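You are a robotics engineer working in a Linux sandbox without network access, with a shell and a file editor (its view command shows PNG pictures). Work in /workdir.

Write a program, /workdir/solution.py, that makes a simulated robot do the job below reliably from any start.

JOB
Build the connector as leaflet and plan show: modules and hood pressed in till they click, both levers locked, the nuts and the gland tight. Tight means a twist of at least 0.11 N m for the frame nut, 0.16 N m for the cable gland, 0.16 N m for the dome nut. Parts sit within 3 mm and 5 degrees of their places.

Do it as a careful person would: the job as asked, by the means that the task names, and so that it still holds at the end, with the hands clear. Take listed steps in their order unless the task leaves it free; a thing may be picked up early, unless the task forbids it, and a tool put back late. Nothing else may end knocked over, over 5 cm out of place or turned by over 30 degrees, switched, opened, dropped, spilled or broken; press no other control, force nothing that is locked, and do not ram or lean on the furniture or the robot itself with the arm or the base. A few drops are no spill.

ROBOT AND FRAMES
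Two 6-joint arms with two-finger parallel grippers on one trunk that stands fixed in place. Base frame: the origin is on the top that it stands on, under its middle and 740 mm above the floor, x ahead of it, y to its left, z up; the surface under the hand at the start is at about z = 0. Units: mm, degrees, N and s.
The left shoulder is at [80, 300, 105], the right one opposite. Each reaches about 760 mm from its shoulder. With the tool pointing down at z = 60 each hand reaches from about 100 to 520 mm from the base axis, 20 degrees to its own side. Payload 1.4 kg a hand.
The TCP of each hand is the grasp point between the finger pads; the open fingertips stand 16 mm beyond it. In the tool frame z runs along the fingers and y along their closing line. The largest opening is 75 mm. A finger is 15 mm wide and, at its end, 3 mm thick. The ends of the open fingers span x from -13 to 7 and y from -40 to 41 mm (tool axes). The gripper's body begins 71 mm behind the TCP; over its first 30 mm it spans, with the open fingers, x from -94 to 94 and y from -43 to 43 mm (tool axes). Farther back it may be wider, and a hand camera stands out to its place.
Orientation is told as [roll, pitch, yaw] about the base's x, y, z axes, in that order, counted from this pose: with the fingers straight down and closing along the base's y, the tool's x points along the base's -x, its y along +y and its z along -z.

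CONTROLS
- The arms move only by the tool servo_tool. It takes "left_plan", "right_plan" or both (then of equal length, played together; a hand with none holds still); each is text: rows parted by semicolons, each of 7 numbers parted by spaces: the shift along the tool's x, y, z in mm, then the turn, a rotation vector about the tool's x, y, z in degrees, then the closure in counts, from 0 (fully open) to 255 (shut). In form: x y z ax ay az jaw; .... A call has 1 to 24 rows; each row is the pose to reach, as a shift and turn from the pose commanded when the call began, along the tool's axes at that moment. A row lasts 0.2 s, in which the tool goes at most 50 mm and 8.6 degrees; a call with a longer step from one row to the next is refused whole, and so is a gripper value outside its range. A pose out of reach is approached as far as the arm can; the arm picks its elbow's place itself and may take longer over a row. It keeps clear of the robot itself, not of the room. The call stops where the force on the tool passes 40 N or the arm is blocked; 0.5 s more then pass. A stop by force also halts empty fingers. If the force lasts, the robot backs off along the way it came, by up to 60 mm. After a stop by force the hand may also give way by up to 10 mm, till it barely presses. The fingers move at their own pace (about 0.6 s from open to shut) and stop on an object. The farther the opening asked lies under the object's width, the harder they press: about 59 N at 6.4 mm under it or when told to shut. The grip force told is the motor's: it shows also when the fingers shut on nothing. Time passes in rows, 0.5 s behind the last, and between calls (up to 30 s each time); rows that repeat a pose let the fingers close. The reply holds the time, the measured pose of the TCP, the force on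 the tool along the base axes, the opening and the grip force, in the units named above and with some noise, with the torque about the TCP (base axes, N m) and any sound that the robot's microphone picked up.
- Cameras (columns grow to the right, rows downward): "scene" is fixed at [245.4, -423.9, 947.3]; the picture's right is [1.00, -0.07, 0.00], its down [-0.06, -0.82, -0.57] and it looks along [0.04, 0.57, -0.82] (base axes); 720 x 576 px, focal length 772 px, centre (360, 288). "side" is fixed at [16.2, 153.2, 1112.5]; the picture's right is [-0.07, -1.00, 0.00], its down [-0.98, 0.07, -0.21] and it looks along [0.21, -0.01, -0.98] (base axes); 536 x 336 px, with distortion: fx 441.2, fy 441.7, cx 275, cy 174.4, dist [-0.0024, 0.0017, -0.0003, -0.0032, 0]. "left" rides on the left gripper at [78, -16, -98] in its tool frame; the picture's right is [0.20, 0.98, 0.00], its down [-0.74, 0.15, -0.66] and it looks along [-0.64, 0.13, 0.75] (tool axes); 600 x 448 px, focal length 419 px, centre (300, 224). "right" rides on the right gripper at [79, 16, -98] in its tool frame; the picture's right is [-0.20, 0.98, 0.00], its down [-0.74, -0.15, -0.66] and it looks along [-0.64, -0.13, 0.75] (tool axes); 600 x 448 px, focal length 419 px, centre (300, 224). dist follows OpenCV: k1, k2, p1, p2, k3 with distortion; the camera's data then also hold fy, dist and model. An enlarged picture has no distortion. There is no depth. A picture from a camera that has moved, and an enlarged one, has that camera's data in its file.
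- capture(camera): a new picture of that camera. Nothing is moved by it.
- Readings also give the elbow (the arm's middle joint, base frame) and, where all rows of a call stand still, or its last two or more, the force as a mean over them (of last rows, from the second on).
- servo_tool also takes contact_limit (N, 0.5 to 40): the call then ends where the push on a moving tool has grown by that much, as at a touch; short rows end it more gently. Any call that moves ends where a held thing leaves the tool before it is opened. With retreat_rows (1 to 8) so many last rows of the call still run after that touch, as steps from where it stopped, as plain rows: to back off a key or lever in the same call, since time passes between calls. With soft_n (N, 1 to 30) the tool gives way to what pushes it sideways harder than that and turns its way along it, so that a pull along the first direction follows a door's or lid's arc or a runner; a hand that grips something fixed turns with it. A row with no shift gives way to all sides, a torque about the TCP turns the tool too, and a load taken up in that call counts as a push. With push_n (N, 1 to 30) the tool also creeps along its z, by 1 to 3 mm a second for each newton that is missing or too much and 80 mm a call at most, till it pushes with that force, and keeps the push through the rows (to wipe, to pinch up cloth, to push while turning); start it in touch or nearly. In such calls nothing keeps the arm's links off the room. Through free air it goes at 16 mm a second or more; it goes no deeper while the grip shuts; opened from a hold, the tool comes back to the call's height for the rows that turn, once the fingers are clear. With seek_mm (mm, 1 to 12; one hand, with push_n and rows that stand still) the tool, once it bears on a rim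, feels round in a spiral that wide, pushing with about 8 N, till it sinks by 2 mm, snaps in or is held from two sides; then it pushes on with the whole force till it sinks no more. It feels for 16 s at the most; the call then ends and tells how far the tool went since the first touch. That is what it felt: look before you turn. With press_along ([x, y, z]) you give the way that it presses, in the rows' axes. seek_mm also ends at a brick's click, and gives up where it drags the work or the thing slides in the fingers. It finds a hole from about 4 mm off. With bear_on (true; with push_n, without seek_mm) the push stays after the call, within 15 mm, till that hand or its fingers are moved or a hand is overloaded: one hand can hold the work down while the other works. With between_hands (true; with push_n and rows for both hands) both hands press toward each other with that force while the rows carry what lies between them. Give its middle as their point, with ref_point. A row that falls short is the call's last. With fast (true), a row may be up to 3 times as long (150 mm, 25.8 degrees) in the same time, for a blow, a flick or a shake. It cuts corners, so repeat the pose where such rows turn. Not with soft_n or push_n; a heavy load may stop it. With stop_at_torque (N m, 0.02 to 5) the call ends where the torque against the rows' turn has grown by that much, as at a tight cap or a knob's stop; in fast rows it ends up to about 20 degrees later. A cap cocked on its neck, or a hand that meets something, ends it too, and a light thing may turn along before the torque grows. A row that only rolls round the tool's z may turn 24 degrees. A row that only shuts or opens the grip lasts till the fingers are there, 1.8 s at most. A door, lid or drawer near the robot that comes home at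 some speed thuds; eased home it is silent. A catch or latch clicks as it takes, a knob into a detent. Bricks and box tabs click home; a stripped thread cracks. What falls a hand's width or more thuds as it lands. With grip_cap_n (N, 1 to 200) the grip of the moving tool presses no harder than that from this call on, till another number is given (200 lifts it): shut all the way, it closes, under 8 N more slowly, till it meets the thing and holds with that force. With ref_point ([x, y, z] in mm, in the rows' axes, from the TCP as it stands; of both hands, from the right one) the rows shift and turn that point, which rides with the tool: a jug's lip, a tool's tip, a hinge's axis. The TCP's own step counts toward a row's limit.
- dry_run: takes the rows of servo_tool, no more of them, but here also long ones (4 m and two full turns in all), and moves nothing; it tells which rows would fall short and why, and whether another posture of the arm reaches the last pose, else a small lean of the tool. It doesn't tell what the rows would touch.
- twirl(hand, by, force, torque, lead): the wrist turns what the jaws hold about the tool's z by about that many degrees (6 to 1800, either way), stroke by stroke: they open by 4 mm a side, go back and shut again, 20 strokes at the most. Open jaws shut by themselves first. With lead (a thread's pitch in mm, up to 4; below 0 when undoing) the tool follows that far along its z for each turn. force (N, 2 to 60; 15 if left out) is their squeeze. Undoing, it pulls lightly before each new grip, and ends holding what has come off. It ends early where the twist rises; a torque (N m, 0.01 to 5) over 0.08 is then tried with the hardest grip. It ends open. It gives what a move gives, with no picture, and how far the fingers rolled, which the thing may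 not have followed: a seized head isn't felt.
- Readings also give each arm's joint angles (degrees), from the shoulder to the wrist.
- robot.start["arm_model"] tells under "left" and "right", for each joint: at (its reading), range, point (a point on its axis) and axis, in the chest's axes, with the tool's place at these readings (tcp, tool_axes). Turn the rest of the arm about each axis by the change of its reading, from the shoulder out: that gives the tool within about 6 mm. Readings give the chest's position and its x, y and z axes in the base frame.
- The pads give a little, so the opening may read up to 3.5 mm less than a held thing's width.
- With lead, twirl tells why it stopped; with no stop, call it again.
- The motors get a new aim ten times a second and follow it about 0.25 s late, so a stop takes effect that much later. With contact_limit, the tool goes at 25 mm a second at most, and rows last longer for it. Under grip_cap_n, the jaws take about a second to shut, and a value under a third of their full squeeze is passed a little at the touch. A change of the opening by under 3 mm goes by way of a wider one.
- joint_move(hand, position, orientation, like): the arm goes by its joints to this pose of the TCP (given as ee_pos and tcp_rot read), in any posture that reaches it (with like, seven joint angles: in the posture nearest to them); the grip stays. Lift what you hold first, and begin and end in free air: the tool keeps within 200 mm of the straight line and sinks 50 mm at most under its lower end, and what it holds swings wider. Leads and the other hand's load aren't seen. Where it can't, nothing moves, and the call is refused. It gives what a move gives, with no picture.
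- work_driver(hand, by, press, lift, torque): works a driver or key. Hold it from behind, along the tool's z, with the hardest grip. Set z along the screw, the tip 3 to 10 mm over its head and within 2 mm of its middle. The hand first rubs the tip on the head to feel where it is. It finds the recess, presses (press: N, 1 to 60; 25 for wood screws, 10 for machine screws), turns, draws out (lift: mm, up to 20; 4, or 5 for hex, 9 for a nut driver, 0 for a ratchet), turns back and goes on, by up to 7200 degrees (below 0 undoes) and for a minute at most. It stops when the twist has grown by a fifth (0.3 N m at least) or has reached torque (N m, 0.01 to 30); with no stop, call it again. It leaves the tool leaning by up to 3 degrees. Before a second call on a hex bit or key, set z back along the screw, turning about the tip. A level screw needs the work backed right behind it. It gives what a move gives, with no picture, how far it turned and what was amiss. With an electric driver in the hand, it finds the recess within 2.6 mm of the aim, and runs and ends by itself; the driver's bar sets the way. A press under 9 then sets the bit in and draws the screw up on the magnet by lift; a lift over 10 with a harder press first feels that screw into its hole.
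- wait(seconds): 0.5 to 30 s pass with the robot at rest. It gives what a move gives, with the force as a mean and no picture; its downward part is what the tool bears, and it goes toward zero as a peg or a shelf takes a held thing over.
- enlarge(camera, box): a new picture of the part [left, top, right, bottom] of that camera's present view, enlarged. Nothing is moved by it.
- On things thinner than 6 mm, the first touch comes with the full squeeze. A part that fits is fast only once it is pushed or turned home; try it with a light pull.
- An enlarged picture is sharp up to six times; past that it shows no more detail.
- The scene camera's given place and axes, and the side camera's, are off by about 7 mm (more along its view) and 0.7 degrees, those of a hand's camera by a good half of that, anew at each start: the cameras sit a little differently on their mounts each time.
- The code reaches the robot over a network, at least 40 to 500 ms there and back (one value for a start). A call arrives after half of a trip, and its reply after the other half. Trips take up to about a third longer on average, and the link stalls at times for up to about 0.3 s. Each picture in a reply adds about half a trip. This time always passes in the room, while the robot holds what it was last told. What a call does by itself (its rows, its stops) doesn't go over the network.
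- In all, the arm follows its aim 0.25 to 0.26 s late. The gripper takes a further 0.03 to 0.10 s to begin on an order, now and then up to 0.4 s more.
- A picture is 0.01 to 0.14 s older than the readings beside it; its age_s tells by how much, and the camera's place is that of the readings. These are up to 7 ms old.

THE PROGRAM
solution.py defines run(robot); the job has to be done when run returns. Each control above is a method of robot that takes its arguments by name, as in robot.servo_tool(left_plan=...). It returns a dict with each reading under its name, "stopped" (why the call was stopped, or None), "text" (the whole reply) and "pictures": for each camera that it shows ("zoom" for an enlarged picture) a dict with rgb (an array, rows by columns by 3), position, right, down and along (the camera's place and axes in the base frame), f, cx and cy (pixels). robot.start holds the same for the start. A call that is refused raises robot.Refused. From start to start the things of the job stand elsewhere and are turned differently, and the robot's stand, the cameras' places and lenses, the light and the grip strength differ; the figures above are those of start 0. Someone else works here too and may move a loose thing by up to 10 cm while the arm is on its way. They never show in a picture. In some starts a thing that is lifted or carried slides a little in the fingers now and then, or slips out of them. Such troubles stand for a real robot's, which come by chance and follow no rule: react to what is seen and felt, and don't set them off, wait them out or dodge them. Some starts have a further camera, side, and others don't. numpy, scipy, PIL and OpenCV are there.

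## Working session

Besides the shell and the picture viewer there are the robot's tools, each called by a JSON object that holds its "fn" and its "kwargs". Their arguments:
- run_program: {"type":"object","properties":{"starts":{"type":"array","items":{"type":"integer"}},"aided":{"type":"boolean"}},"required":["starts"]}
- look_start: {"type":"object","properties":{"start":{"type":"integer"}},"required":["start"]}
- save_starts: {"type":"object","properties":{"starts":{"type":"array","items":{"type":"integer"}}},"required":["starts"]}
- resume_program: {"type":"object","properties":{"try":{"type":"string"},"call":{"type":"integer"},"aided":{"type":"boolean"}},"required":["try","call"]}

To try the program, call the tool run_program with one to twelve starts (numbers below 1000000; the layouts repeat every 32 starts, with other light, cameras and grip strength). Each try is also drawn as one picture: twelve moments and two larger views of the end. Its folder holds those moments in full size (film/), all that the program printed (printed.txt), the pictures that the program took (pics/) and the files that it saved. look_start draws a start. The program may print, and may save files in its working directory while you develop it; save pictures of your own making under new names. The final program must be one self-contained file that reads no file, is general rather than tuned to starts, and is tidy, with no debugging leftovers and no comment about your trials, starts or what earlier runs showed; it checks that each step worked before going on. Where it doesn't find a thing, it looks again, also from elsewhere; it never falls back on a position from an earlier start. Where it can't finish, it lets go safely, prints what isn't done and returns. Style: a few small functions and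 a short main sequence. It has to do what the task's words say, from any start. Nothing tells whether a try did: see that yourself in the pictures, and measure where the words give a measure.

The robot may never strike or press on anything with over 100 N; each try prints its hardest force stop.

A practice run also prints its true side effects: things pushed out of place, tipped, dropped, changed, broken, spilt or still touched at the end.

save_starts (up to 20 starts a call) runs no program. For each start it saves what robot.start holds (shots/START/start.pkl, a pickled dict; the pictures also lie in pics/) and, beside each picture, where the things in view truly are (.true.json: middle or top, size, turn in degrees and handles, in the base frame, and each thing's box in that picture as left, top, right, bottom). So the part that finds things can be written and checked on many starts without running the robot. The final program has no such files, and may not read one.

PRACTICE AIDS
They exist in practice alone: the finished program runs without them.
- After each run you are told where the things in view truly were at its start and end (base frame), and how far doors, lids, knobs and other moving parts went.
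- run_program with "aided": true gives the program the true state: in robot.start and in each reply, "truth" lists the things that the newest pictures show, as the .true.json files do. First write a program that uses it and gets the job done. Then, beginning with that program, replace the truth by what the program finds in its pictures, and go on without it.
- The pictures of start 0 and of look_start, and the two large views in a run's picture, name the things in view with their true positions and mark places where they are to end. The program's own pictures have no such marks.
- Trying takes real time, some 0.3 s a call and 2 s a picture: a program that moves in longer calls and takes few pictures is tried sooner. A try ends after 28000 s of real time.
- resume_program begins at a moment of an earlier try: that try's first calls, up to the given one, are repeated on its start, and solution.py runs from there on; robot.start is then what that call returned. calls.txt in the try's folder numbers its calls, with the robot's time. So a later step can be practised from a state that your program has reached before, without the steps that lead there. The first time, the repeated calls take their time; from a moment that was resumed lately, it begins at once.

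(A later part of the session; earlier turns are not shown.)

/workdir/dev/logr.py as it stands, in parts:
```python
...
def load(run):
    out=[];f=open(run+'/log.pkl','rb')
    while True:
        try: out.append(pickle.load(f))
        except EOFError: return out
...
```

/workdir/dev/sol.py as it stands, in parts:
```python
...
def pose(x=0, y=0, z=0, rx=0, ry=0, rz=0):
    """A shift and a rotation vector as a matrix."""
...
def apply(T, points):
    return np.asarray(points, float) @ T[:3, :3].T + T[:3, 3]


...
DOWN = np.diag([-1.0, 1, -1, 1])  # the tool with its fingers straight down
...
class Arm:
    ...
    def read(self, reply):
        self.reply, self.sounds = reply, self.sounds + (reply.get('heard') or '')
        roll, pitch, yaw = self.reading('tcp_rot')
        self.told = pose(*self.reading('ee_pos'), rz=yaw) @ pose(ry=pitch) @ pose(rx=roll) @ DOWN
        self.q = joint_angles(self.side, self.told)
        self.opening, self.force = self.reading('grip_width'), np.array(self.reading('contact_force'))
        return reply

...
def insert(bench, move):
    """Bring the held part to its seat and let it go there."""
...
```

View /workdir/pics/m.png

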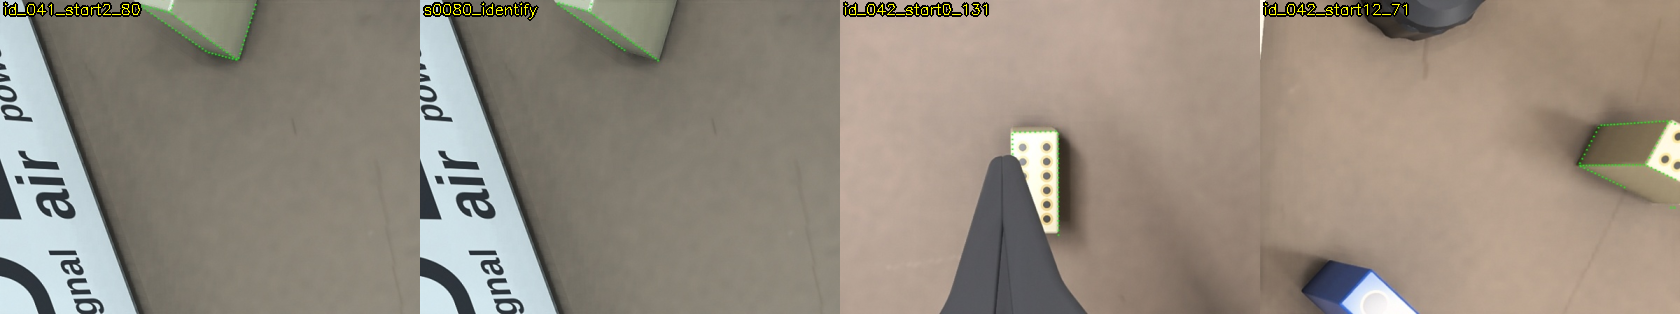

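{"fn": "run_program", "kwargs": {"starts": [35,37,44,47,62,40,52,36,43,63], "aided": true}}

```text
start 35: the program ran to its end; ended at 2210 s after 1183 calls; force stops 0; side effects: none; picture: runs/043_start35/film.png
truly, at the start (base frame, mm): module frame middle [174.0, 24.0, 11.0], turned 100.0 degrees; sealing bung middle [467.0, -391.0, 20.0], turned -37.0 degrees; frame nut middle [412.0, -118.0, 13.0], turned 45.0 degrees; frame nut middle [245.0, 287.0, 13.0], turned 8.0 degrees; power module middle [487.0, -452.0, 18.0], turned -59.0 degrees; air module middle [173.0, -163.0, 18.0], turned -5.0 degrees; signal module middle [156.0, -417.0, 18.0], turned 32.0 degrees; signal module middle [331.0, -197.0, 26.0], turned 130.0 degrees; air module middle [190.0, -314.0, 18.0], turned 86.0 degrees; power module middle [200.0, -175.0, 7.0], turned -27.0 degrees; connector hood middle [317.0, 30.0, 33.0], turned -17.0 degrees; cable gland middle [342.0, -516.0, 16.0], turned 10.0 degrees; dome nut middle [392.0, -223.0, 11.0], turned 173.0 degrees; right locking lever middle [283.0, -299.0, 41.0], turned to 35.0 degrees (shut 0.0, open 35.0); left locking lever middle [283.0, -121.0, 41.0], turned to 35.0 degrees (shut 0.0, open 35.0); module holder middle [263.0, -465.0, 9.0], turned -90.0 degrees
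truly, at the end (base frame, mm): module frame middle [283.0, -210.0, 67.0], turned 90.0 degrees; sealing bung middle [283.0, -210.0, 145.0], turned 20.0 degrees; frame nut middle [283.0, -146.0, 83.0], turned -7.0 degrees; frame nut middle [283.0, -273.0, 83.0], turned -166.0 degrees; power module middle [283.0, -253.0, 78.0], turned 90.0 degrees; air module middle [283.0, -236.0, 78.0], turned 90.0 degrees; air module middle [283.0, -185.0, 78.0], turned 90.0 degrees; power module middle [283.0, -168.0, 78.0], turned -90.0 degrees; connector hood middle [283.0, -210.0, 91.0], turned -90.0 degrees; cable gland middle [283.0, -210.0, 131.0], turned 55.0 degrees; dome nut middle [283.0, -210.0, 146.0], turned -98.0 degrees
truly, parts that move: right locking lever turns from 0 (shut) to 35 (open) degrees: 35 at the start, -0 to 35 on the way, 0 at the end; left locking lever turns from 0 (shut) to 35 (open) degrees: 35 at the start, -0 to 35 on the way, 0 at the end
Trouble: the air module does not click in
Trouble: the bung was missed
The connector is built.
calls 1183 clock 2209.7 cpu 153

start 37: the program ran to its end; ended at 1771 s after 913 calls; force stops 0; side effects: none; picture: runs/043_start37/film.png
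truly, at the start (base frame, mm): module frame middle [410.0, 402.0, 11.0], turned -175.0 degrees; sealing bung middle [407.0, -292.0, 20.0], turned 56.0 degrees; frame nut middle [217.0, 235.0, 13.0], turned 15.0 degrees; frame nut middle [464.0, 283.0, 13.0], turned 128.0 degrees; power module middle [406.0, -139.0, 18.0], turned -97.0 degrees; air module middle [187.0, -228.0, 18.0], turned 148.0 degrees; signal module middle [342.0, -315.0, 18.0], turned -99.0 degrees; signal module middle [404.0, 37.0, 18.0], turned 159.0 degrees; air module middle [434.0, -370.0, 18.0], turned 22.0 degrees; power module middle [133.0, -47.0, 18.0], turned -11.0 degrees; connector hood middle [335.0, 212.0, 33.0], turned -159.0 degrees; cable gland middle [390.0, -26.0, 16.0], turned 84.0 degrees; dome nut middle [357.0, -215.0, 11.0], turned -93.0 degrees; module holder middle [263.0, -265.0, 9.0], turned -90.0 degrees; module plan middle [567.0, -249.0, 89.0], turned -93.0 degrees; right locking lever middle [283.0, -99.0, 41.0], turned to 35.0 degrees (shut 0.0, open 35.0)
truly, at the end (base frame, mm): module frame middle [283.0, -10.0, 67.0], turned 90.0 degrees; sealing bung middle [407.0, -292.0, 20.0], turned 56.0 degrees; frame nut middle [283.0, 54.0, 83.0], turned -133.0 degrees; frame nut middle [283.0, -73.0, 83.0], turned 0.0 degrees; power module middle [406.0, -139.0, 18.0], turned -97.0 degrees; air module middle [283.0, -36.0, 78.0], turned -90.0 degrees; signal module middle [283.0, -2.0, 78.0], turned -90.0 degrees; signal module middle [283.0, -19.0, 78.0], turned -90.0 degrees; air module middle [282.0, 15.0, 82.0], turned 90.0 degrees; power module middle [283.0, -53.0, 78.0], turned -90.0 degrees; connector hood middle [335.0, 212.0, 33.0], turned -159.0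 degrees; cable gland middle [390.0, -26.0, 16.0], turned 84.0 degrees; dome nut middle [357.0, -215.0, 11.0], turned -93.0 degrees
truly, parts that move: right locking lever turns from 0 (shut) to 35 (open) degrees: 35 at the start, 35 to 35 on the way, 35 at the end; left locking lever turns from 0 (shut) to 35 (open) degrees: 35 at the start, 35 to 35 on the way, 35 at the end
Trouble: the signal module was missed
Trouble: the air module does not click in
Trouble: the air module does not click in
Trouble: the air module does not click in
Trouble: the air module does not click in
Trouble: the air module does not click in
Trouble: the air module does not click in
Not done, as the air module does not click in: module B, module A, hood, left lever, right lever, gland, bung, dome nut.
calls 913 clock 1770.8 cpu 158

start 44: the program ran to its end; ended at 2087 s after 1041 calls; force stops 0; side effects: none; picture: runs/043_start44/film.png
truly, at the start (base frame, mm): module frame middle [101.0, 582.0, 11.0], turned 166.0 degrees; sealing bung middle [412.0, 315.0, 20.0], turned 22.0 degrees; frame nut middle [294.0, 634.0, 13.0], turned 36.0 degrees; frame nut middle [193.0, 407.0, 13.0], turned -52.0 degrees; power module middle [360.0, 117.0, 18.0], turned -89.0 degrees; air module middle [204.0, 327.0, 7.0], turned -11.0 degrees; signal module middle [284.0, -111.0, 18.0], turned 152.0 degrees; signal module middle [104.0, -4.0, 18.0], turned -113.0 degrees; air module middle [191.0, 46.0, 18.0], turned -129.0 degrees; power module middle [191.0, 168.0, 18.0], turned -17.0 degrees; connector hood middle [335.0, 512.0, 33.0], turned -16.0 degrees; cable gland middle [426.0, 157.0, 16.0], turned -79.0 degrees; dome nut middle [182.0, -59.0, 11.0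], turned 127.0 degrees; left locking lever middle [283.0, 379.0, 41.0], turned to 35.0 degrees (shut 0.0, open 35.0); right locking lever middle [283.0, 201.0, 41.0], turned to 35.0 degrees (shut 0.0, open 35.0); leaflet middle [609.0, 467.0, 133.0], turned -85.0 degrees
truly, at the end (base frame, mm): sealing bung middle [283.0, 290.0, 145.0], turned -40.0 degrees; frame nut middle [283.0, 227.0, 83.0], turned -91.0 degrees; power module middle [283.0, 248.0, 78.0], turned -89.0 degrees; air module middle [282.0, 265.0, 78.0], turned -90.0 degrees; signal module middle [283.0, 282.0, 78.0], turned 91.0 degrees; signal module middle [283.0, 299.0, 78.0], turned -90.0 degrees; air module middle [283.0, 316.0, 78.0], turned -90.0 degrees; power module middle [283.0, 333.0, 78.0], turned 90.0 degrees; connector hood middle [283.0, 290.0, 91.0], turned -90.0 degrees; cable gland middle [283.0, 290.0, 131.0], turned 0.0 degrees; dome nut middle [283.0, 290.0, 146.0], turned -161.0 degrees
truly, parts that move: left locking lever turns from 0 (shut) to 35 (open) degrees: 35 at the start, -0 to 35 on the way, -0 at the end; right locking lever turns from 0 (shut) to 35 (open) degrees: 35 at the start, -0 to 35 on the way, 0 at the end
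Trouble: the air module has shifted in the fingers
Trouble: the left arm was stopped on its way
Trouble: the dome nut is not where it was
The connector is built.
calls 1041 clock 2086.5 cpu 149

start 47: the program ran to its end; ended at 1341 s after 736 calls; force stops 0; side effects: none; picture: runs/043_start47/film.png
truly, at the start (base frame, mm): module frame middle [110.0, -125.0, 11.0], turned 173.0 degrees; sealing bung middle [594.0, -306.0, 20.0], turned 111.0 degrees; frame nut middle [-2.0, -95.0, 13.0], turned -16.0 degrees; frame nut middle [182.0, 7.0, 13.0], turned -175.0 degrees; power module middle [351.0, -404.0, 18.0], turned -20.0 degrees; air module middle [594.0, -363.0, 18.0], turned -134.0 degrees; signal module middle [704.0, -379.0, 18.0], turned 58.0 degrees; signal module middle [241.0, -236.0, 7.0], turned -75.0 degrees; air module middle [556.0, -329.0, 18.0], turned -114.0 degrees; power module middle [323.0, -356.0, 18.0], turned -125.0 degrees; connector hood middle [344.0, -62.0, 33.0], turned -24.0 degrees; dome nut middle [312.0, -538.0, 11.0], turned 11.0 degrees; leaflet middle [484.0, 77.0, 133.0], turned -44.0 degrees; module holder middle [515.0, -426.0, 9.0], turned -45.0 degrees; right locking lever middle [411.0, -294.0, 41.0], turned to 35.0 degrees (shut 0.0, open 35.0)
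truly, at the end (base frame, mm): module frame middle [348.0, -231.0, 67.0], turned 135.0 degrees; sealing bung middle [149.0, 35.0, 20.0], turned -178.0 degrees; frame nut middle [394.0, -276.0, 83.0], turned -9.0 degrees; frame nut middle [304.0, -186.0, 83.0], turned 94.0 degrees; air module middle [594.0, -363.0, 18.0], turned -134.0 degrees; signal module middle [704.0, -379.0, 18.0], turned 58.0 degrees; signal module middle [116.0, -42.0, 7.0], turned -90.0 degrees; air module middle [366.0, -249.0, 78.0], turned 135.0 degrees; power module middle [378.0, -261.0, 78.0], turned 135.0 degrees; connector hood middle [344.0, -62.0, 33.0], turned -24.0 degrees; dome nut middle [312.0, -538.0, 11.0], turned 11.0 degrees
truly, parts that move: right locking lever turns from 0 (shut) to 35 (open) degrees: 35 at the start, 35 to 35 on the way, 35 at the end; left locking lever turns from 0 (shut) to 35 (open) degrees: 35 at the start, 35 to 35 on the way, 35 at the end
Trouble: the right arm was stopped on its way
Trouble: the signal module was missed
Trouble: the signal module was missed
Trouble: the signal module was missed
Trouble: the signal module was missed
Trouble: the signal module was missed
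Trouble: the signal module was missed
Not done, as the signal module was missed: module D, module C, module B, module A, hood, left lever, right lever, gland, bung, dome nut.
calls 736 clock 1341.2 cpu 137

start 62: the simulator could not run this start; take another

start 40: the program ran to its end; ended at 4623 s after 1743 calls; force stops 0; side effects: none; picture: runs/043_start40/film.png
truly, at the start (base frame, mm): module frame middle [176.0, 148.0, 11.0], turned -82.0 degrees; sealing bung middle [156.0, -54.0, 20.0], turned -72.0 degrees; frame nut middle [217.0, 319.0, 13.0], turned 39.0 degrees; frame nut middle [246.0, 208.0, 13.0], turned -80.0 degrees; power module middle [242.0, -18.0, 26.0], turned -28.0 degrees; air module middle [116.0, -190.0, 18.0], turned 0.0 degrees; signal module middle [329.0, -235.0, 18.0], turned -84.0 degrees; signal module middle [188.0, -169.0, 18.0], turned -85.0 degrees; air module middle [487.0, -428.0, 18.0], turned 18.0 degrees; power module middle [162.0, 11.0, 18.0], turned 44.0 degrees; connector hood middle [366.0, 153.0, 33.0], turned 117.0 degrees; cable gland middle [376.0, -22.0, 16.0], turned -58.0 degrees; dome nut middle [87.0, -100.0, 11.0], turned -106.0 degrees; module holder middle [263.0, -265.0, 9.0], turned -90.0 degrees; leaflet middle [588.0, 204.0, 133.0], turned -92.0 degrees; right locking lever middle [283.0, -99.0, 41.0], turned to 35.0 degrees (shut 0.0, open 35.0)
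truly, at the end (base frame, mm): module frame middle [283.0, -10.0, 67.0], turned -90.0 degrees; sealing bung middle [156.0, -54.0, 20.0], turned -72.0 degrees; frame nut middle [283.0, -73.0, 83.0], turned -121.0 degrees; frame nut middle [283.0, 54.0, 83.0], turned -160.0 degrees; power module middle [282.0, 32.0, 83.0], turned -90.0 degrees; air module middle [283.0, -35.0, 78.0], turned 90.0 degrees; signal module middle [283.0, -1.0, 78.0], turned -90.0 degrees; signal module middle [283.0, -18.0, 78.0], turned -90.0 degrees; air module middle [283.0, 16.0, 78.0], turned 90.0 degrees; power module middle [283.0, -52.0, 78.0], turned 90.0 degrees; connector hood middle [283.0, -10.0, 91.0], turned 90.0 degrees; cable gland middle [376.0, -22.0, 16.0], turned -58.0 degrees; dome nut middle [87.0, -100.0, 11.0], turned -106.0 degrees
truly, parts that move: right locking lever turns from 0 (shut) to 35 (open) degrees: 35 at the start, 35 to 35 on the way, 35 at the end; left locking lever turns from 0 (shut) to 35 (open) degrees: 35 at the start, -0 to 35 on the way, 0.1 at the end
Trouble: the power module cannot be got at
Trouble: the power module was not found
Trouble: the power module cannot be got at
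Trouble: the air module does not click in
Trouble: the power module does not click in
Traceback (most recent call last):
  File "solution.py", line 1788, in run
    persist(bench, *todo[0][1:])
    ~~~~~~~^^^^^^^^^^^^^^^^^^^^^
  File "solution.py", line 1762, in persist
    return action(bench, *arguments)
  File "solution.py", line 1723, in lock
    lift(bench, side)
    ~~~~^^^^^^^^^^^^^
  File "solution.py", line 1703, in lift
    bench.go(arm, arm.joints(bench.base.pose @ grip(first) @ G @ pose(z=-HOVER)))
    ~~~~~~~~^^^^^^^^^^^^^^^^^^^^^^^^^^^^^^^^^^^^^^^^^^^^^^^^^^^^^^^^^^^^^^^^^^^^^
  File "solution.py", line 765, in go
    margin, corners = 24, self.way(arm, goal)
                          ~~~~~~~~^^^^^^^^^^^
  File "solution.py", line 753, in way
    if passable(arm.q, goal):
       ~~~~~~~~^^^^^^^^^^^^^
  File "solution.py", line 738, in passable
    count = int(np.abs((b - a) / [1.5, 2, 2, 3, 4, 5]).max()) + 2
            ~~~^^^^^^^^^^^^^^^^^^^^^^^^^^^^^^^^^^^^^^^^^^^^^^
ValueError: cannot convert float NaN to integer

During handling of the above exception, another exception occurred:

Traceback (most recent call last):
  File "solution.py", line 1881, in run
    try: _run(robot)
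         ~~~~^^^^^^^
  File "solution.py", line 1794, in run
    withdraw(bench)
    ~~~~~~~~^^^^^^^
  File "solution.py", line 1774, in withdraw
    action(bench)
    ~~~~~~^^^^^^^
  File "solution.py", line 1772, in <lambda>
    for action in (recover, *[lambda bench, arm=arm: bench.go(arm, PARKED) for arm in bench.arms]):
                                                     ~~~~~~~~^^^^^^^^^^^^^
  File "solution.py", line 765, in go
    margin, corners = 24, self.way(arm, goal)
                          ~~~~~~~~^^^^^^^^^^^
  File "solution.py", line 753, in way
    if passable(arm.q, goal):
       ~~~~~~~~^^^^^^^^^^^^^
  File "solution.py", line 738, in passable
    count = int(np.abs((b - a) / [1.5, 2, 2, 3, 4, 5]).max()) + 2
            ~~~^^^^^^^^^^^^^^^^^^^^^^^^^^^^^^^^^^^^^^^^^^^^^^
ValueError: cannot convert float NaN to integer
calls 1743 clock 4622.9 cpu 350

start 52: the program did not end by itself; ended at 181 s after 110 calls; force stops 0; side effects: none; picture: runs/043_start52/film.png
truly, at the start (base frame, mm): module frame middle [394.0, 138.0, 11.0], turned 123.0 degrees; sealing bung middle [406.0, -63.0, 20.0], turned 48.0 degrees; frame nut middle [420.0, 282.0, 13.0], turned -6.0 degrees; frame nut middle [220.0, 390.0, 13.0], turned 57.0 degrees; power module middle [362.0, -5.0, 7.0], turned 146.0 degrees; air module middle [310.0, -376.0, 18.0], turned -21.0 degrees; signal module middle [232.0, -360.0, 18.0], turned -10.0 degrees; signal module middle [197.0, -227.0, 18.0], turned 22.0 degrees; air module middle [310.0, -325.0, 18.0], turned -147.0 degrees; power module middle [200.0, 65.0, 7.0], turned 142.0 degrees; connector hood middle [292.0, 279.0, 33.0], turned 13.0 degrees; cable gland middle [407.0, -1.0, 16.0],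 turned -117.0 degrees; dome nut middle [114.0, -37.0, 11.0], turned -81.0 degrees; left locking lever middle [283.0, 179.0, 41.0], turned to 35.0 degrees (shut 0.0, open 35.0); leaflet middle [609.0, 246.0, 133.0], turned -87.0 degrees; module plan middle [552.0, -156.0, 89.0], turned -85.0 degrees
truly, at the end (base frame, mm): module frame middle [394.0, 138.0, 11.0], turned 123.0 degrees; sealing bung middle [406.0, -63.0, 20.0], turned 48.0 degrees; frame nut middle [420.0, 282.0, 13.0], turned -6.0 degrees; frame nut middle [220.0, 390.0, 13.0], turned 57.0 degrees; power module middle [362.0, -5.0, 7.0], turned 146.0 degrees; air module middle [310.0, -376.0, 18.0], turned -21.0 degrees; signal module middle [232.0, -360.0, 18.0], turned -10.0 degrees; signal module middle [197.0, -227.0, 18.0], turned 22.0 degrees; air module middle [310.0, -325.0, 18.0], turned -147.0 degrees; power module middle [200.0, 65.0, 7.0], turned 142.0 degrees; connector hood middle [292.0, 279.0, 33.0], turned 13.0 degrees; cable gland middle [407.0, -1.0, 16.0], turned -117.0 degrees; dome nut middle [114.0, -37.0, 11.0], turned -81.0 degrees; module holder middle [263.0, -165.0, 9.0], turned -90.0 degrees; right locking lever middle [283.0, 1.0, 41.0], turned to 35.0 degrees (shut 0.0, open 35.0)
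truly, parts that move: left locking lever turns from 0 (shut) to 35 (open) degrees: 35 at the start, 35 to 35 on the way, 35 at the end; right locking lever turns from 0 (shut) to 35 (open) degrees: 35 at the start, 35 to 35 on the way, 35 at the end

start 36: the simulator could not run this start; take another

start 43: the program ran to its end; ended at 1869 s after 1021 calls; force stops 0; side effects: none; picture: runs/043_start43/film.png
truly, at the start (base frame, mm): module frame middle [199.0, 206.0, 11.0], turned 144.0 degrees; sealing bung middle [200.0, -312.0, 20.0], turned 84.0 degrees; frame nut middle [400.0, 163.0, 13.0], turned -43.0 degrees; frame nut middle [277.0, 103.0, 13.0], turned 45.0 degrees; power module middle [317.0, -274.0, 18.0], turned -177.0 degrees; air module middle [327.0, -445.0, 18.0], turned 30.0 degrees; signal module middle [422.0, -378.0, 18.0], turned 169.0 degrees; signal module middle [422.0, -525.0, 18.0], turned 67.0 degrees; air module middle [200.0, -105.0, 18.0], turned -139.0 degrees; power module middle [362.0, -147.0, 7.0], turned 135.0 degrees; connector hood middle [384.0, 28.0, 33.0], turned -73.0 degrees; cable gland middle [137.0, -35.0, 16.0], turned -126.0 degrees; dome nut middle [379.0, -269.0, 11.0], turned 105.0 degrees; right locking lever middle [283.0, -199.0, 41.0], turned to 35.0 degrees (shut 0.0, open 35.0); module holder middle [263.0, -365.0, 9.0], turned -90.0 degrees; module plan middle [576.0, -398.0, 89.0], turned -80.0 degrees
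truly, at the end (base frame, mm): module frame middle [283.0, -110.0, 67.0], turned 90.0 degrees; sealing bung middle [283.0, -110.0, 145.0], turned 169.0 degrees; frame nut middle [283.0, -46.0, 83.0], turned -10.0 degrees; power module middle [283.0, -153.0, 78.0], turned -90.0 degrees; air module middle [283.0, -85.0, 78.0], turned 90.0 degrees; signal module middle [283.0, -119.0, 78.0], turned -90.0 degrees; signal module middle [283.0, -102.0, 78.0], turned -89.0 degrees; air module middle [283.0, -136.0, 78.0], turned -90.0 degrees; power module middle [283.0, -68.0, 78.0], turned -90.0 degrees; connector hood middle [283.0, -110.0, 91.0], turned -90.0 degrees; cable gland middle [283.0, -110.0, 131.0], turned 180.0 degrees; dome nut middle [283.0, -110.0, 146.0], turned 105.0 degrees
truly, parts that move: right locking lever turns from 0 (shut) to 35 (open) degrees: 35 at the start, 0.2 to 35 on the way, 0.2 at the end; left locking lever turns from 0 (shut) to 35 (open) degrees: 35 at the start, 0.1 to 35 on the way, 0.1 at the end
The connector is built.
calls 1021 clock 1869.3 cpu 155

start 63: the program ran to its end; ended at 1094 s after 542 calls; force stops 0; side effects: none; picture: runs/043_start63/film.png
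truly, at the start (base frame, mm): module frame middle [160.0, 89.0, 11.0], turned 94.0 degrees; sealing bung middle [444.0, -4.0, 20.0], turned 53.0 degrees; frame nut middle [409.0, 456.0, 13.0], turned 154.0 degrees; frame nut middle [423.0, 170.0, 13.0], turned -155.0 degrees; power module middle [335.0, -61.0, 18.0], turned 145.0 degrees; air module middle [256.0, -336.0, 18.0], turned 168.0 degrees; signal module middle [117.0, -145.0, 18.0], turned -42.0 degrees; signal module middle [328.0, 116.0, 26.0], turned -92.0 degrees; air module middle [190.0, -14.0, 7.0], turned 125.0 degrees; power module middle [379.0, 188.0, 18.0], turned 111.0 degrees; connector hood middle [373.0, 291.0, 33.0], turned 175.0 degrees; cable gland middle [385.0, 107.0, 16.0], turned -57.0 degrees; dome nut middle [388.0, -308.0, 11.0], turned -97.0 degrees; left locking lever middle [283.0, 179.0, 41.0], turned to 35.0 degrees (shut 0.0, open 35.0); leaflet middle [587.0, 245.0, 133.0], turned -91.0 degrees; module holder middle [263.0, -165.0, 9.0], turned -90.0 degrees
truly, at the end (base frame, mm): module frame middle [283.0, 90.0, 67.0], turned 90.0 degrees; sealing bung middle [444.0, -4.0, 20.0], turned 53.0 degrees; frame nut middle [283.0, 27.0, 83.0], turned 26.0 degrees; frame nut middle [283.0, 153.0, 83.0], turned 128.0 degrees; power module middle [335.0, -61.0, 18.0], turned 145.0 degrees; air module middle [256.0, -336.0, 18.0], turned 168.0 degrees; signal module middle [117.0, -145.0, 18.0], turned -42.0 degrees; signal module middle [328.0, 116.0, 26.0], turned -92.0 degrees; air module middle [190.0, -14.0, 7.0], turned 125.0 degrees; power module middle [283.0, 133.0, 78.0], turned 90.0 degrees; connector hood middle [373.0, 291.0, 33.0], turned 175.0 degrees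; cable gland middle [385.0, 107.0, 16.0], turned -57.0 degrees; dome nut middle [388.0, -308.0, 11.0], turned -97.0 degrees; leaflet middle [587.0, 245.0, 133.0], turned -91.0 degrees
truly, parts that move: left locking lever turns from 0 (shut) to 35 (open) degrees: 35 at the start, 35 to 35 on the way, 35 at the end; right locking lever turns from 0 (shut) to 35 (open) degrees: 35 at the start, 35 to 35 on the way, 35 at the end
Trouble: the air module cannot be got at
Trouble: no free way for the right arm
Trouble: no free way for the right arm
Trouble: no free way for the right arm
Trouble: no free way for the right arm
Trouble: no free way for the right arm
Not done, as no free way for the right arm: module B, module C, module D, module E, module F, hood, left lever, right lever, gland, bung, dome nut.
calls 542 clock 1093.5 cpu 114
```

```bash
cd /workdir; free -m; nproc; df -h /workdir | tail -1; du -sh runs; cat runs/043_start52/printed.txt | tail -5; for s in 35 37 40 43 44 47; do echo S$s; grep -E ' pressed' runs/043_start$s/dbg.txt | cut -c1-100 | head -12; done
```

```text
               total        used        free      shared  buff/cache   available
Mem:            3987         386        3399          13         464        3601
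Swap:              0           0           0
2
/dev/vda        252G  4.7G   77G   6% /
3.1G	runs
S35
#498 pressed [3.11 -0.54 -6.62 -0.01 0.53 -0.14] [-0.40 0.30 21.1] 
#508 pressed [-0.35 1.04 0.03 0.02 -0.09 -0.05] [1.90 -1.20 23.1] snap
#547 pressed [1.39 -0.63 -4.38 0.17 0.22 -0.16] [1.20 1.00 22.6] 
#557 pressed [1.36 -1.58 -0.40 0.60 1.06 -0.18] [1.40 0.50 21.7] snap
#599 pressed [4.19 -1.12 -6.24 0.31 0.87 -0.09] [-0.30 1.00 19.7] 
#609 pressed [-1.46 -0.74 1.34 0.73 0.57 -0.25] [-0.10 -1.00 21.1] snap
#650 pressed [4.85 -1.93 -3.74 0.53 1.17 0.09] [0.50 -0.70 17.8] 
#660 pressed [3.37 -3.42 -2.42 0.76 1.53 -0.41] [2.20 0.40 23.5] 
#669 pressed [3.49 -0.93 4.14 0.86 0.98 -0.38] [0.60 -0.60 26.8] snap
#710 pressed [0.74 0.62 -4.43 0.06 0.45 -0.32] [-0.40 -0.10 16.8] 
#720 pressed [4.24 -2.76 -2.12 0.81 0.93 -0.02] [1.80 -0.90 24.5] 
#730 pressed [4.83 -4.24 0.72 1.08 1.63 -0.04] [2.80 2.00 30.1] 
S37
#521 pressed [2.60 -1.80 -3.63 0.06 0.76 -0.33] [-0.40 0.60 17.1] 
#531 pressed [0.75 -1.50 0.66 0.83 0.18 -0.40] [0.50 -1.10 20.8] snap
#573 pressed [3.87 -2.30 -5.28 -0.11 0.10 -0.33] [1.90 0.90 19.0] 
#583 pressed [-0.83 0.38 1.46 -0.14 -0.35 0.12] [1.40 -0.60 20.3] snap
#643 pressed [1.50 -2.95 -4.77 -0.04 0.56 -0.06] [0.70 1.00 18.4] 
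#652 pressed [-2.49 1.00 1.56 0.48 -0.17 0.03] [-0.70 -0.90 20.4] snap
#691 pressed [0.27 2.29 -2.93 -0.27 0.02 0.15] [-1.60 -2.80 15.2] 
#701 pressed [1.27 -2.38 1.20 0.82 -0.00 0.05] [0.60 1.30 20.6] snap
#742 pressed [0.52 0.46 -4.94 -0.62 0.19 -0.21] [-0.70 -0.20 16.9] 
#752 pressed [3.63 -2.43 -3.55 0.37 1.05 -0.77] [-0.90 -1.60 23.2] 
#761 pressed [7.01 -2.77 1.49 0.94 1.22 -0.52] [0.30 -1.10 27.3] 
#770 pressed [1.28 -1.28 -4.96 0.07 0.42 -0.19] [1.10 0.10 17.3] 
S40
#1344 pressed [1.40 3.03 -5.05 -1.12 0.92 0.01] [0.70 1.40 20.2] 
#1354 pressed [-0.89 -2.46 0.92 0.43 -0.26 -0.03] [0.50 0.00 20.5] snap
#1396 pressed [-0.08 -0.50 -3.64 -0.52 -0.06 -0.08] [-0.80 1.00 20.1] 
#1405 pressed [-0.46 -3.77 1.17 0.95 -0.12 -0.19] [1.80 1.30 21.8] snap
#1444 pressed [1.30 -0.54 -3.08 -0.16 0.10 -0.21] [0.60 -1.40 15.7] 
#1453 pressed [-1.36 -1.29 1.59 0.57 -0.16 -0.37] [0.40 0.00 23.8] snap
#1491 pressed [1.03 0.95 -4.99 -0.22 0.57 -0.17] [0.60 0.80 18.0] 
#1501 pressed [2.26 -4.11 -3.61 0.60 0.92 -0.31] [-1.60 -1.70 21.3] 
#1510 pressed [4.03 -2.39 5.41 0.96 1.07 -0.25] [0.80 0.50 26.4] snap
#1554 pressed [2.86 -2.49 -4.90 0.27 0.89 -0.09] [-1.30 -0.20 18.8] 
#1563 pressed [4.81 -5.91 -2.61 0.92 1.24 -0.61] [-1.20 -1.40 22.6] 
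#1572 pressed [6.01 -4.53 1.08 0.99 1.58 -0.86] [1.60 0.00 27.6] 
S43
#496 pressed [-2.47 -0.29 1.59 0.78 -0.11 0.19] [-0.30 0.00 14.9] snap
#533 pressed [-1.67 -0.36 1.71 0.73 0.03 -0.13] [2.80 0.90 17.1] snap
#574 pressed [-3.38 0.58 1.58 0.16 -0.30 0.11] [1.90 0.50 15.1] snap
#611 pressed [-3.87 0.93 2.55 0.42 -0.43 0.04] [-0.40 0.30 14.0] snap
#648 pressed [3.34 -2.56 -3.69 0.95 0.56 0.08] [1.10 0.30 17.6] 
#657 pressed [-1.15 -1.01 2.72 0.88 -0.09 -0.06] [0.30 0.00 20.3] snap
#737 pressed [2.35 -0.41 -2.75 0.45 0.24 -0.30] [1.10 0.10 18.3] 
#746 pressed [0.35 -3.19 2.68 1.21 0.15 0.03] [0.70 -0.10 20.8] snap
S44
#445 pressed [-2.93 -0.71 1.04 0.19 -0.23 0.13] [-0.40 0.10 13.1] snap
#483 pressed [-4.06 0.20 1.36 0.06 -0.11 -0.07] [-0.40 0.00 13.5] snap
#536 pressed [-3.40 -0.63 1.54 0.07 -0.25 -0.06] [0.70 1.30 15.0] snap
#576 pressed [-3.55 0.16 1.87 0.17 -0.53 -0.28] [2.60 -0.10 16.3] snap
#685 pressed [-5.75 -0.24 1.77 0.26 -0.41 -0.22] [1.80 -1.30 15.1] 
#695 pressed [-7.37 -0.25 2.17 -0.06 -1.04 -0.09] [2.10 -0.40 20.3] 
#737 pressed [-4.28 0.40 1.88 -0.08 -0.52 0.04] [1.50 0.90 15.2] snap
S47
#485 pressed [2.88 1.55 -3.95 -0.29 0.86 -0.00] [0.80 -0.80 17.5] 
#495 pressed [-1.55 1.55 2.46 -0.94 -0.11 -0.11] [1.10 -0.60 21.5] snap
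#553 pressed [1.24 0.78 -3.11 -0.47 0.44 0.04] [-2.90 -0.30 16.0] 
#563 pressed [-1.13 1.99 1.94 -0.57 -0.28 -0.17] [-1.50 -0.70 19.3] snap
```

```bash
cd /workdir && cat > /tmp/p.py <<'E'
import sys,re;sys.path.insert(0,'/workdir/dev')
from sol import *
from logr import load
def told(d,h):
    r,p,y=d[h+'_tcp_rot'];return pose(*d[h+'_ee_pos'],rz=y)@pose(ry=p)@pose(rx=r)@DOWN
for run in sys.argv[1:]:
    L={n:(name,kw,d) for n,name,kw,d,_ in load('/workdir/runs/'+run)}
    for m in re.finditer(r'#(\d+) pressed.*\] (\w*)\n',open(f'/workdir/runs/{run}/dbg.txt').read()):
        n=int(m[1]);kw,d=L[n][1:];h='left' if 'left_plan' in kw else 'right'
        k=n-1
        if len(kw[h+'_plan'].split(';'))<24 and len(L[k][1][h+'_plan'].split(';'))==24: k-=1
        A,B=told(L[k][2],h),told(d,h);a,b=apply(A,(0,0,14.5)),apply(B,(0,0,14.5))
        tr=[(t['centre'],t['tilt']) for t in d.get('truth',[]) if 'module' in t['name'] and 78.5<t['centre'][2]<95]
        print(run[-2:],n,h[0],'lean',(A[:2,2]*57).round(),'x',A[:2,0].round(1),'tip moved',(b-a).round(1),d[h+'_contact_force'],m[2],tr)
E
python3 /tmp/p.py 043_start37 043_start35 043_start44 | cut -c1-170
```

```text
37 521 r lean [10. -1.] x [-1. -0.] tip moved [ -2.5  -1.2 -13. ] [-0.4, 0.6, 17.1]  [([282.0, -53.0, 82.0], 5)]
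37 531 r lean [10. -1.] x [-1. -0.] tip moved [  0.2  -0.8 -16.3] [0.5, -1.1, 20.8] snap []
37 573 r lean [10. -1.] x [-1. -0.] tip moved [ -4.8  -2.2 -12.1] [1.9, 0.9, 19.0]  [([281.0, -37.0, 84.0], 7)]
37 583 r lean [10. -1.] x [-1. -0.] tip moved [  0.8  -0.3 -19.3] [1.4, -0.6, 20.3] snap []
37 643 r lean [11. -0.] x [-1. -0.] tip moved [ -2.2  -2.4 -12.6] [0.7, 1.0, 18.4]  [([281.0, -19.0, 84.0], 6)]
37 652 r lean [11. -0.] x [-1. -0.] tip moved [  2.8   1.1 -17.4] [-0.7, -0.9, 20.4] snap []
37 691 r lean [10. -0.] x [-1. -0.] tip moved [ -1.1   2.4 -13.5] [-1.6, -2.8, 15.2]  [([282.0, -1.0, 82.0], 4)]
37 701 r lean [10. -1.] x [-1. -0.] tip moved [ -0.7  -2.5 -17.8] [0.6, 1.3, 20.6] snap []
37 742 r lean [18. -1.] x [-0.9 -0. ] tip moved [ -1.8   0.  -10.6] [-0.7, -0.2, 16.9]  [([281.0, 16.0, 84.0], 7)]
37 752 r lean [18. -0.] x [-0.9 -0. ] tip moved [ -4.   -2.4 -14.6] [-0.9, -1.6, 23.2]  [([281.0, 15.0, 84.0], 7)]
37 761 r lean [18. -0.] x [-0.9 -0. ] tip moved [ -6.8  -3.5 -20.8] [0.3, -1.1, 27.3]  [([281.0, 15.0, 83.0], 8)]
37 770 r lean [18. -0.] x [-0.9 -0. ] tip moved [ -2.6  -1.2 -12.1] [1.1, 0.1, 17.3]  [([281.0, 15.0, 84.0], 6)]
37 780 r lean [18. -0.] x [-0.9 -0. ] tip moved [ -4.6  -0.3 -15.3] [-0.1, 1.0, 23.8]  [([281.0, 15.0, 83.0], 7)]
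37 790 r lean [19. -0.] x [-0.9 -0. ] tip moved [ -7.5  -5.5 -18.8] [-0.3, -2.9, 25.8]  [([281.0, 15.0, 83.0], 8)]
37 800 r lean [18. -1.] x [-0.9 -0. ] tip moved [ -3.4  -2.8 -12.5] [-2.3, -1.4, 16.1]  [([281.0, 15.0, 83.0], 6)]
37 809 r lean [18. -0.] x [-0.9 -0. ] tip moved [ -3.9  -1.4 -16.1] [-0.8, -1.5, 23.9]  [([281.0, 15.0, 83.0], 6)]
37 819 r lean [19. -0.] x [-0.9 -0. ] tip moved [ -5.2  -4.2 -20.2] [0.1, 0.2, 26.6]  [([281.0, 15.0, 82.0], 7)]
37 829 r lean [18. -0.] x [-0.9 -0. ] tip moved [ -3.7  -1.2 -12.1] [1.1, 1.4, 16.9]  [([281.0, 15.0, 83.0], 5)]
37 839 r lean [18. -1.] x [-0.9 -0. ] tip moved [ -5.1  -5.5 -15.3] [-0.3, 0.2, 22.4]  [([281.0, 15.0, 82.0], 7)]
37 849 r lean [18. -1.] x [-0.9 -0. ] tip moved [ -7.6  -6.  -20.2] [-2.0, -2.3, 26.0]  [([281.0, 15.0, 82.0], 7)]
37 859 r lean [18. -1.] x [-0.9 -0. ] tip moved [ -4.   -2.2 -12.8] [-1.3, -0.9, 16.8]  [([281.0, 15.0, 82.0], 5)]
37 869 r lean [19. -1.] x [-0.9 -0. ] tip moved [ -5.2  -4.4 -15.4] [-0.6, -2.7, 21.6]  [([281.0, 15.0, 82.0], 6)]
37 879 r lean [18. -1.] x [-0.9 -0. ] tip moved [ -7.5  -6.9 -18.9] [-0.6, -1.2, 26.5]  [([281.0, 14.0, 82.0], 7)]
37 889 r lean [18. -1.] x [-0.9 -0. ] tip moved [ -3.4  -2.7 -12.8] [0.4, 1.4, 17.4]  [([281.0, 15.0, 82.0], 5)]
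37 899 r lean [18. -0.] x [-0.9 -0. ] tip moved [ -5.7  -3.4 -17.6] [-0.3, 0.1, 21.6]  [([281.0, 15.0, 82.0], 6)]
37 909 r lean [18. -0.] x [-0.9 -0. ] tip moved [ -7.   -3.9 -20.5] [0.2, -0.9, 25.8]  [([281.0, 15.0, 82.0], 7)]
35 498 r lean [ 6. -0.] x [-1.   0.1] tip moved [ -3.8  -0.3 -10.4] [-0.4, 0.3, 21.1]  [([281.0, -253.0, 84.0], 7)]
35 508 r lean [ 5. -0.] x [-1.   0.1] tip moved [ -0.1   0.8 -14.8] [1.9, -1.2, 23.1] snap []
35 547 r lean [ 6. -0.] x [-1.   0.1] tip moved [ -2.2  -1.2 -13.3] [1.2, 1.0, 22.6]  [([282.0, -236.0, 82.0], 5)]
35 557 r lean [ 6. -0.] x [-1.   0.1] tip moved [ -1.3  -1.9 -16.1] [1.4, 0.5, 21.7] snap []
35 599 r lean [ 6. -1.] x [-1.   0.1] tip moved [-3.4 -1.5 -9.2] [-0.3, 1.0, 19.7]  [([281.0, -219.0, 84.0], 7)]
35 609 r lean [ 6. -0.] x [-1.   0.1] tip moved [  2.1  -1.1 -17.1] [-0.1, -1.0, 21.1] snap []
35 650 r lean [ 5. -1.] x [-1.   0.1] tip moved [ -6.2  -1.6 -12.9] [0.5, -0.7, 17.8]  [([282.0, -202.0, 82.0], 5)]
35 660 r lean [ 5. -1.] x [-1.   0.1] tip moved [ -4.4  -3.3 -13.5] [2.2, 0.4, 23.5]  [([282.0, -202.0, 82.0], 6)]
35 669 r lean [ 5. -1.] x [-1.   0.1] tip moved [ -3.   -1.3 -21. ] [0.6, -0.6, 26.8] snap []
35 710 r lean [ 6. -1.] x [-1.   0.1] tip moved [ -2.2   0.2 -12.9] [-0.4, -0.1, 16.8]  [([282.0, -184.0, 83.0], 5)]
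35 720 r lean [ 6. -1.] x [-1.   0.1] tip moved [ -4.8  -3.8 -15.1] [1.8, -0.9, 24.5]  [([282.0, -185.0, 82.0], 6)]
35 730 r lean [ 6. -1.] x [-1.   0.1] tip moved [ -5.4  -4.5 -17.8] [2.8, 2.0, 30.1]  [([282.0, -185.0, 82.0], 6)]
35 740 r lean [ 5. -1.] x [-1.   0.1] tip moved [ -3.9  -2.7 -12.9] [0.5, 1.1, 17.2]  [([282.0, -185.0, 82.0], 5)]
35 750 r lean [ 5. -1.] x [-1.   0.1] tip moved [ -0.4  -1.  -16.9] [1.9, -0.6, 21.5] snap []
35 839 r lean [ 6. -1.] x [-1.   0.1] tip moved [ -3.4  -1.1 -11.5] [0.0, 0.4, 17.3]  [([282.0, -168.0, 84.0], 6)]
35 848 r lean [ 5. -1.] x [-1.   0.1] tip moved [  3.4  -0.7 -17.2] [0.6, -1.8, 20.5] snap []
44 445 l lean [ 1. -0.] x [-1.  0.] tip moved [  2.5  -1.  -17.9] [-0.4, 0.1, 13.1] snap []
44 483 l lean [ 0. -0.] x [-1.  0.] tip moved [  3.2   0.  -17.8] [-0.4, 0.0, 13.5] snap []
44 536 l lean [ 0. -0.] x [-1.  0.] tip moved [  3.   -0.7 -18.2] [0.7, 1.3, 15.0] snap []
44 576 l lean [-0. -0.] x [-1.  0.] tip moved [  2.1  -0.1 -19.3] [2.6, -0.1, 16.3] snap []
44 685 l lean [0. 0.] x [-1.  0.] tip moved [  5.5   0.1 -18.7] [1.8, -1.3, 15.1]  []
44 695 l lean [-0. -0.] x [-1.  0.] tip moved [  6.4  -0.4 -19.4] [2.1, -0.4, 20.3]  []
44 737 l lean [-0. -0.] x [-1.  0.] tip moved [  3.3  -0.1 -19. ] [1.5, 0.9, 15.2] snap []
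```

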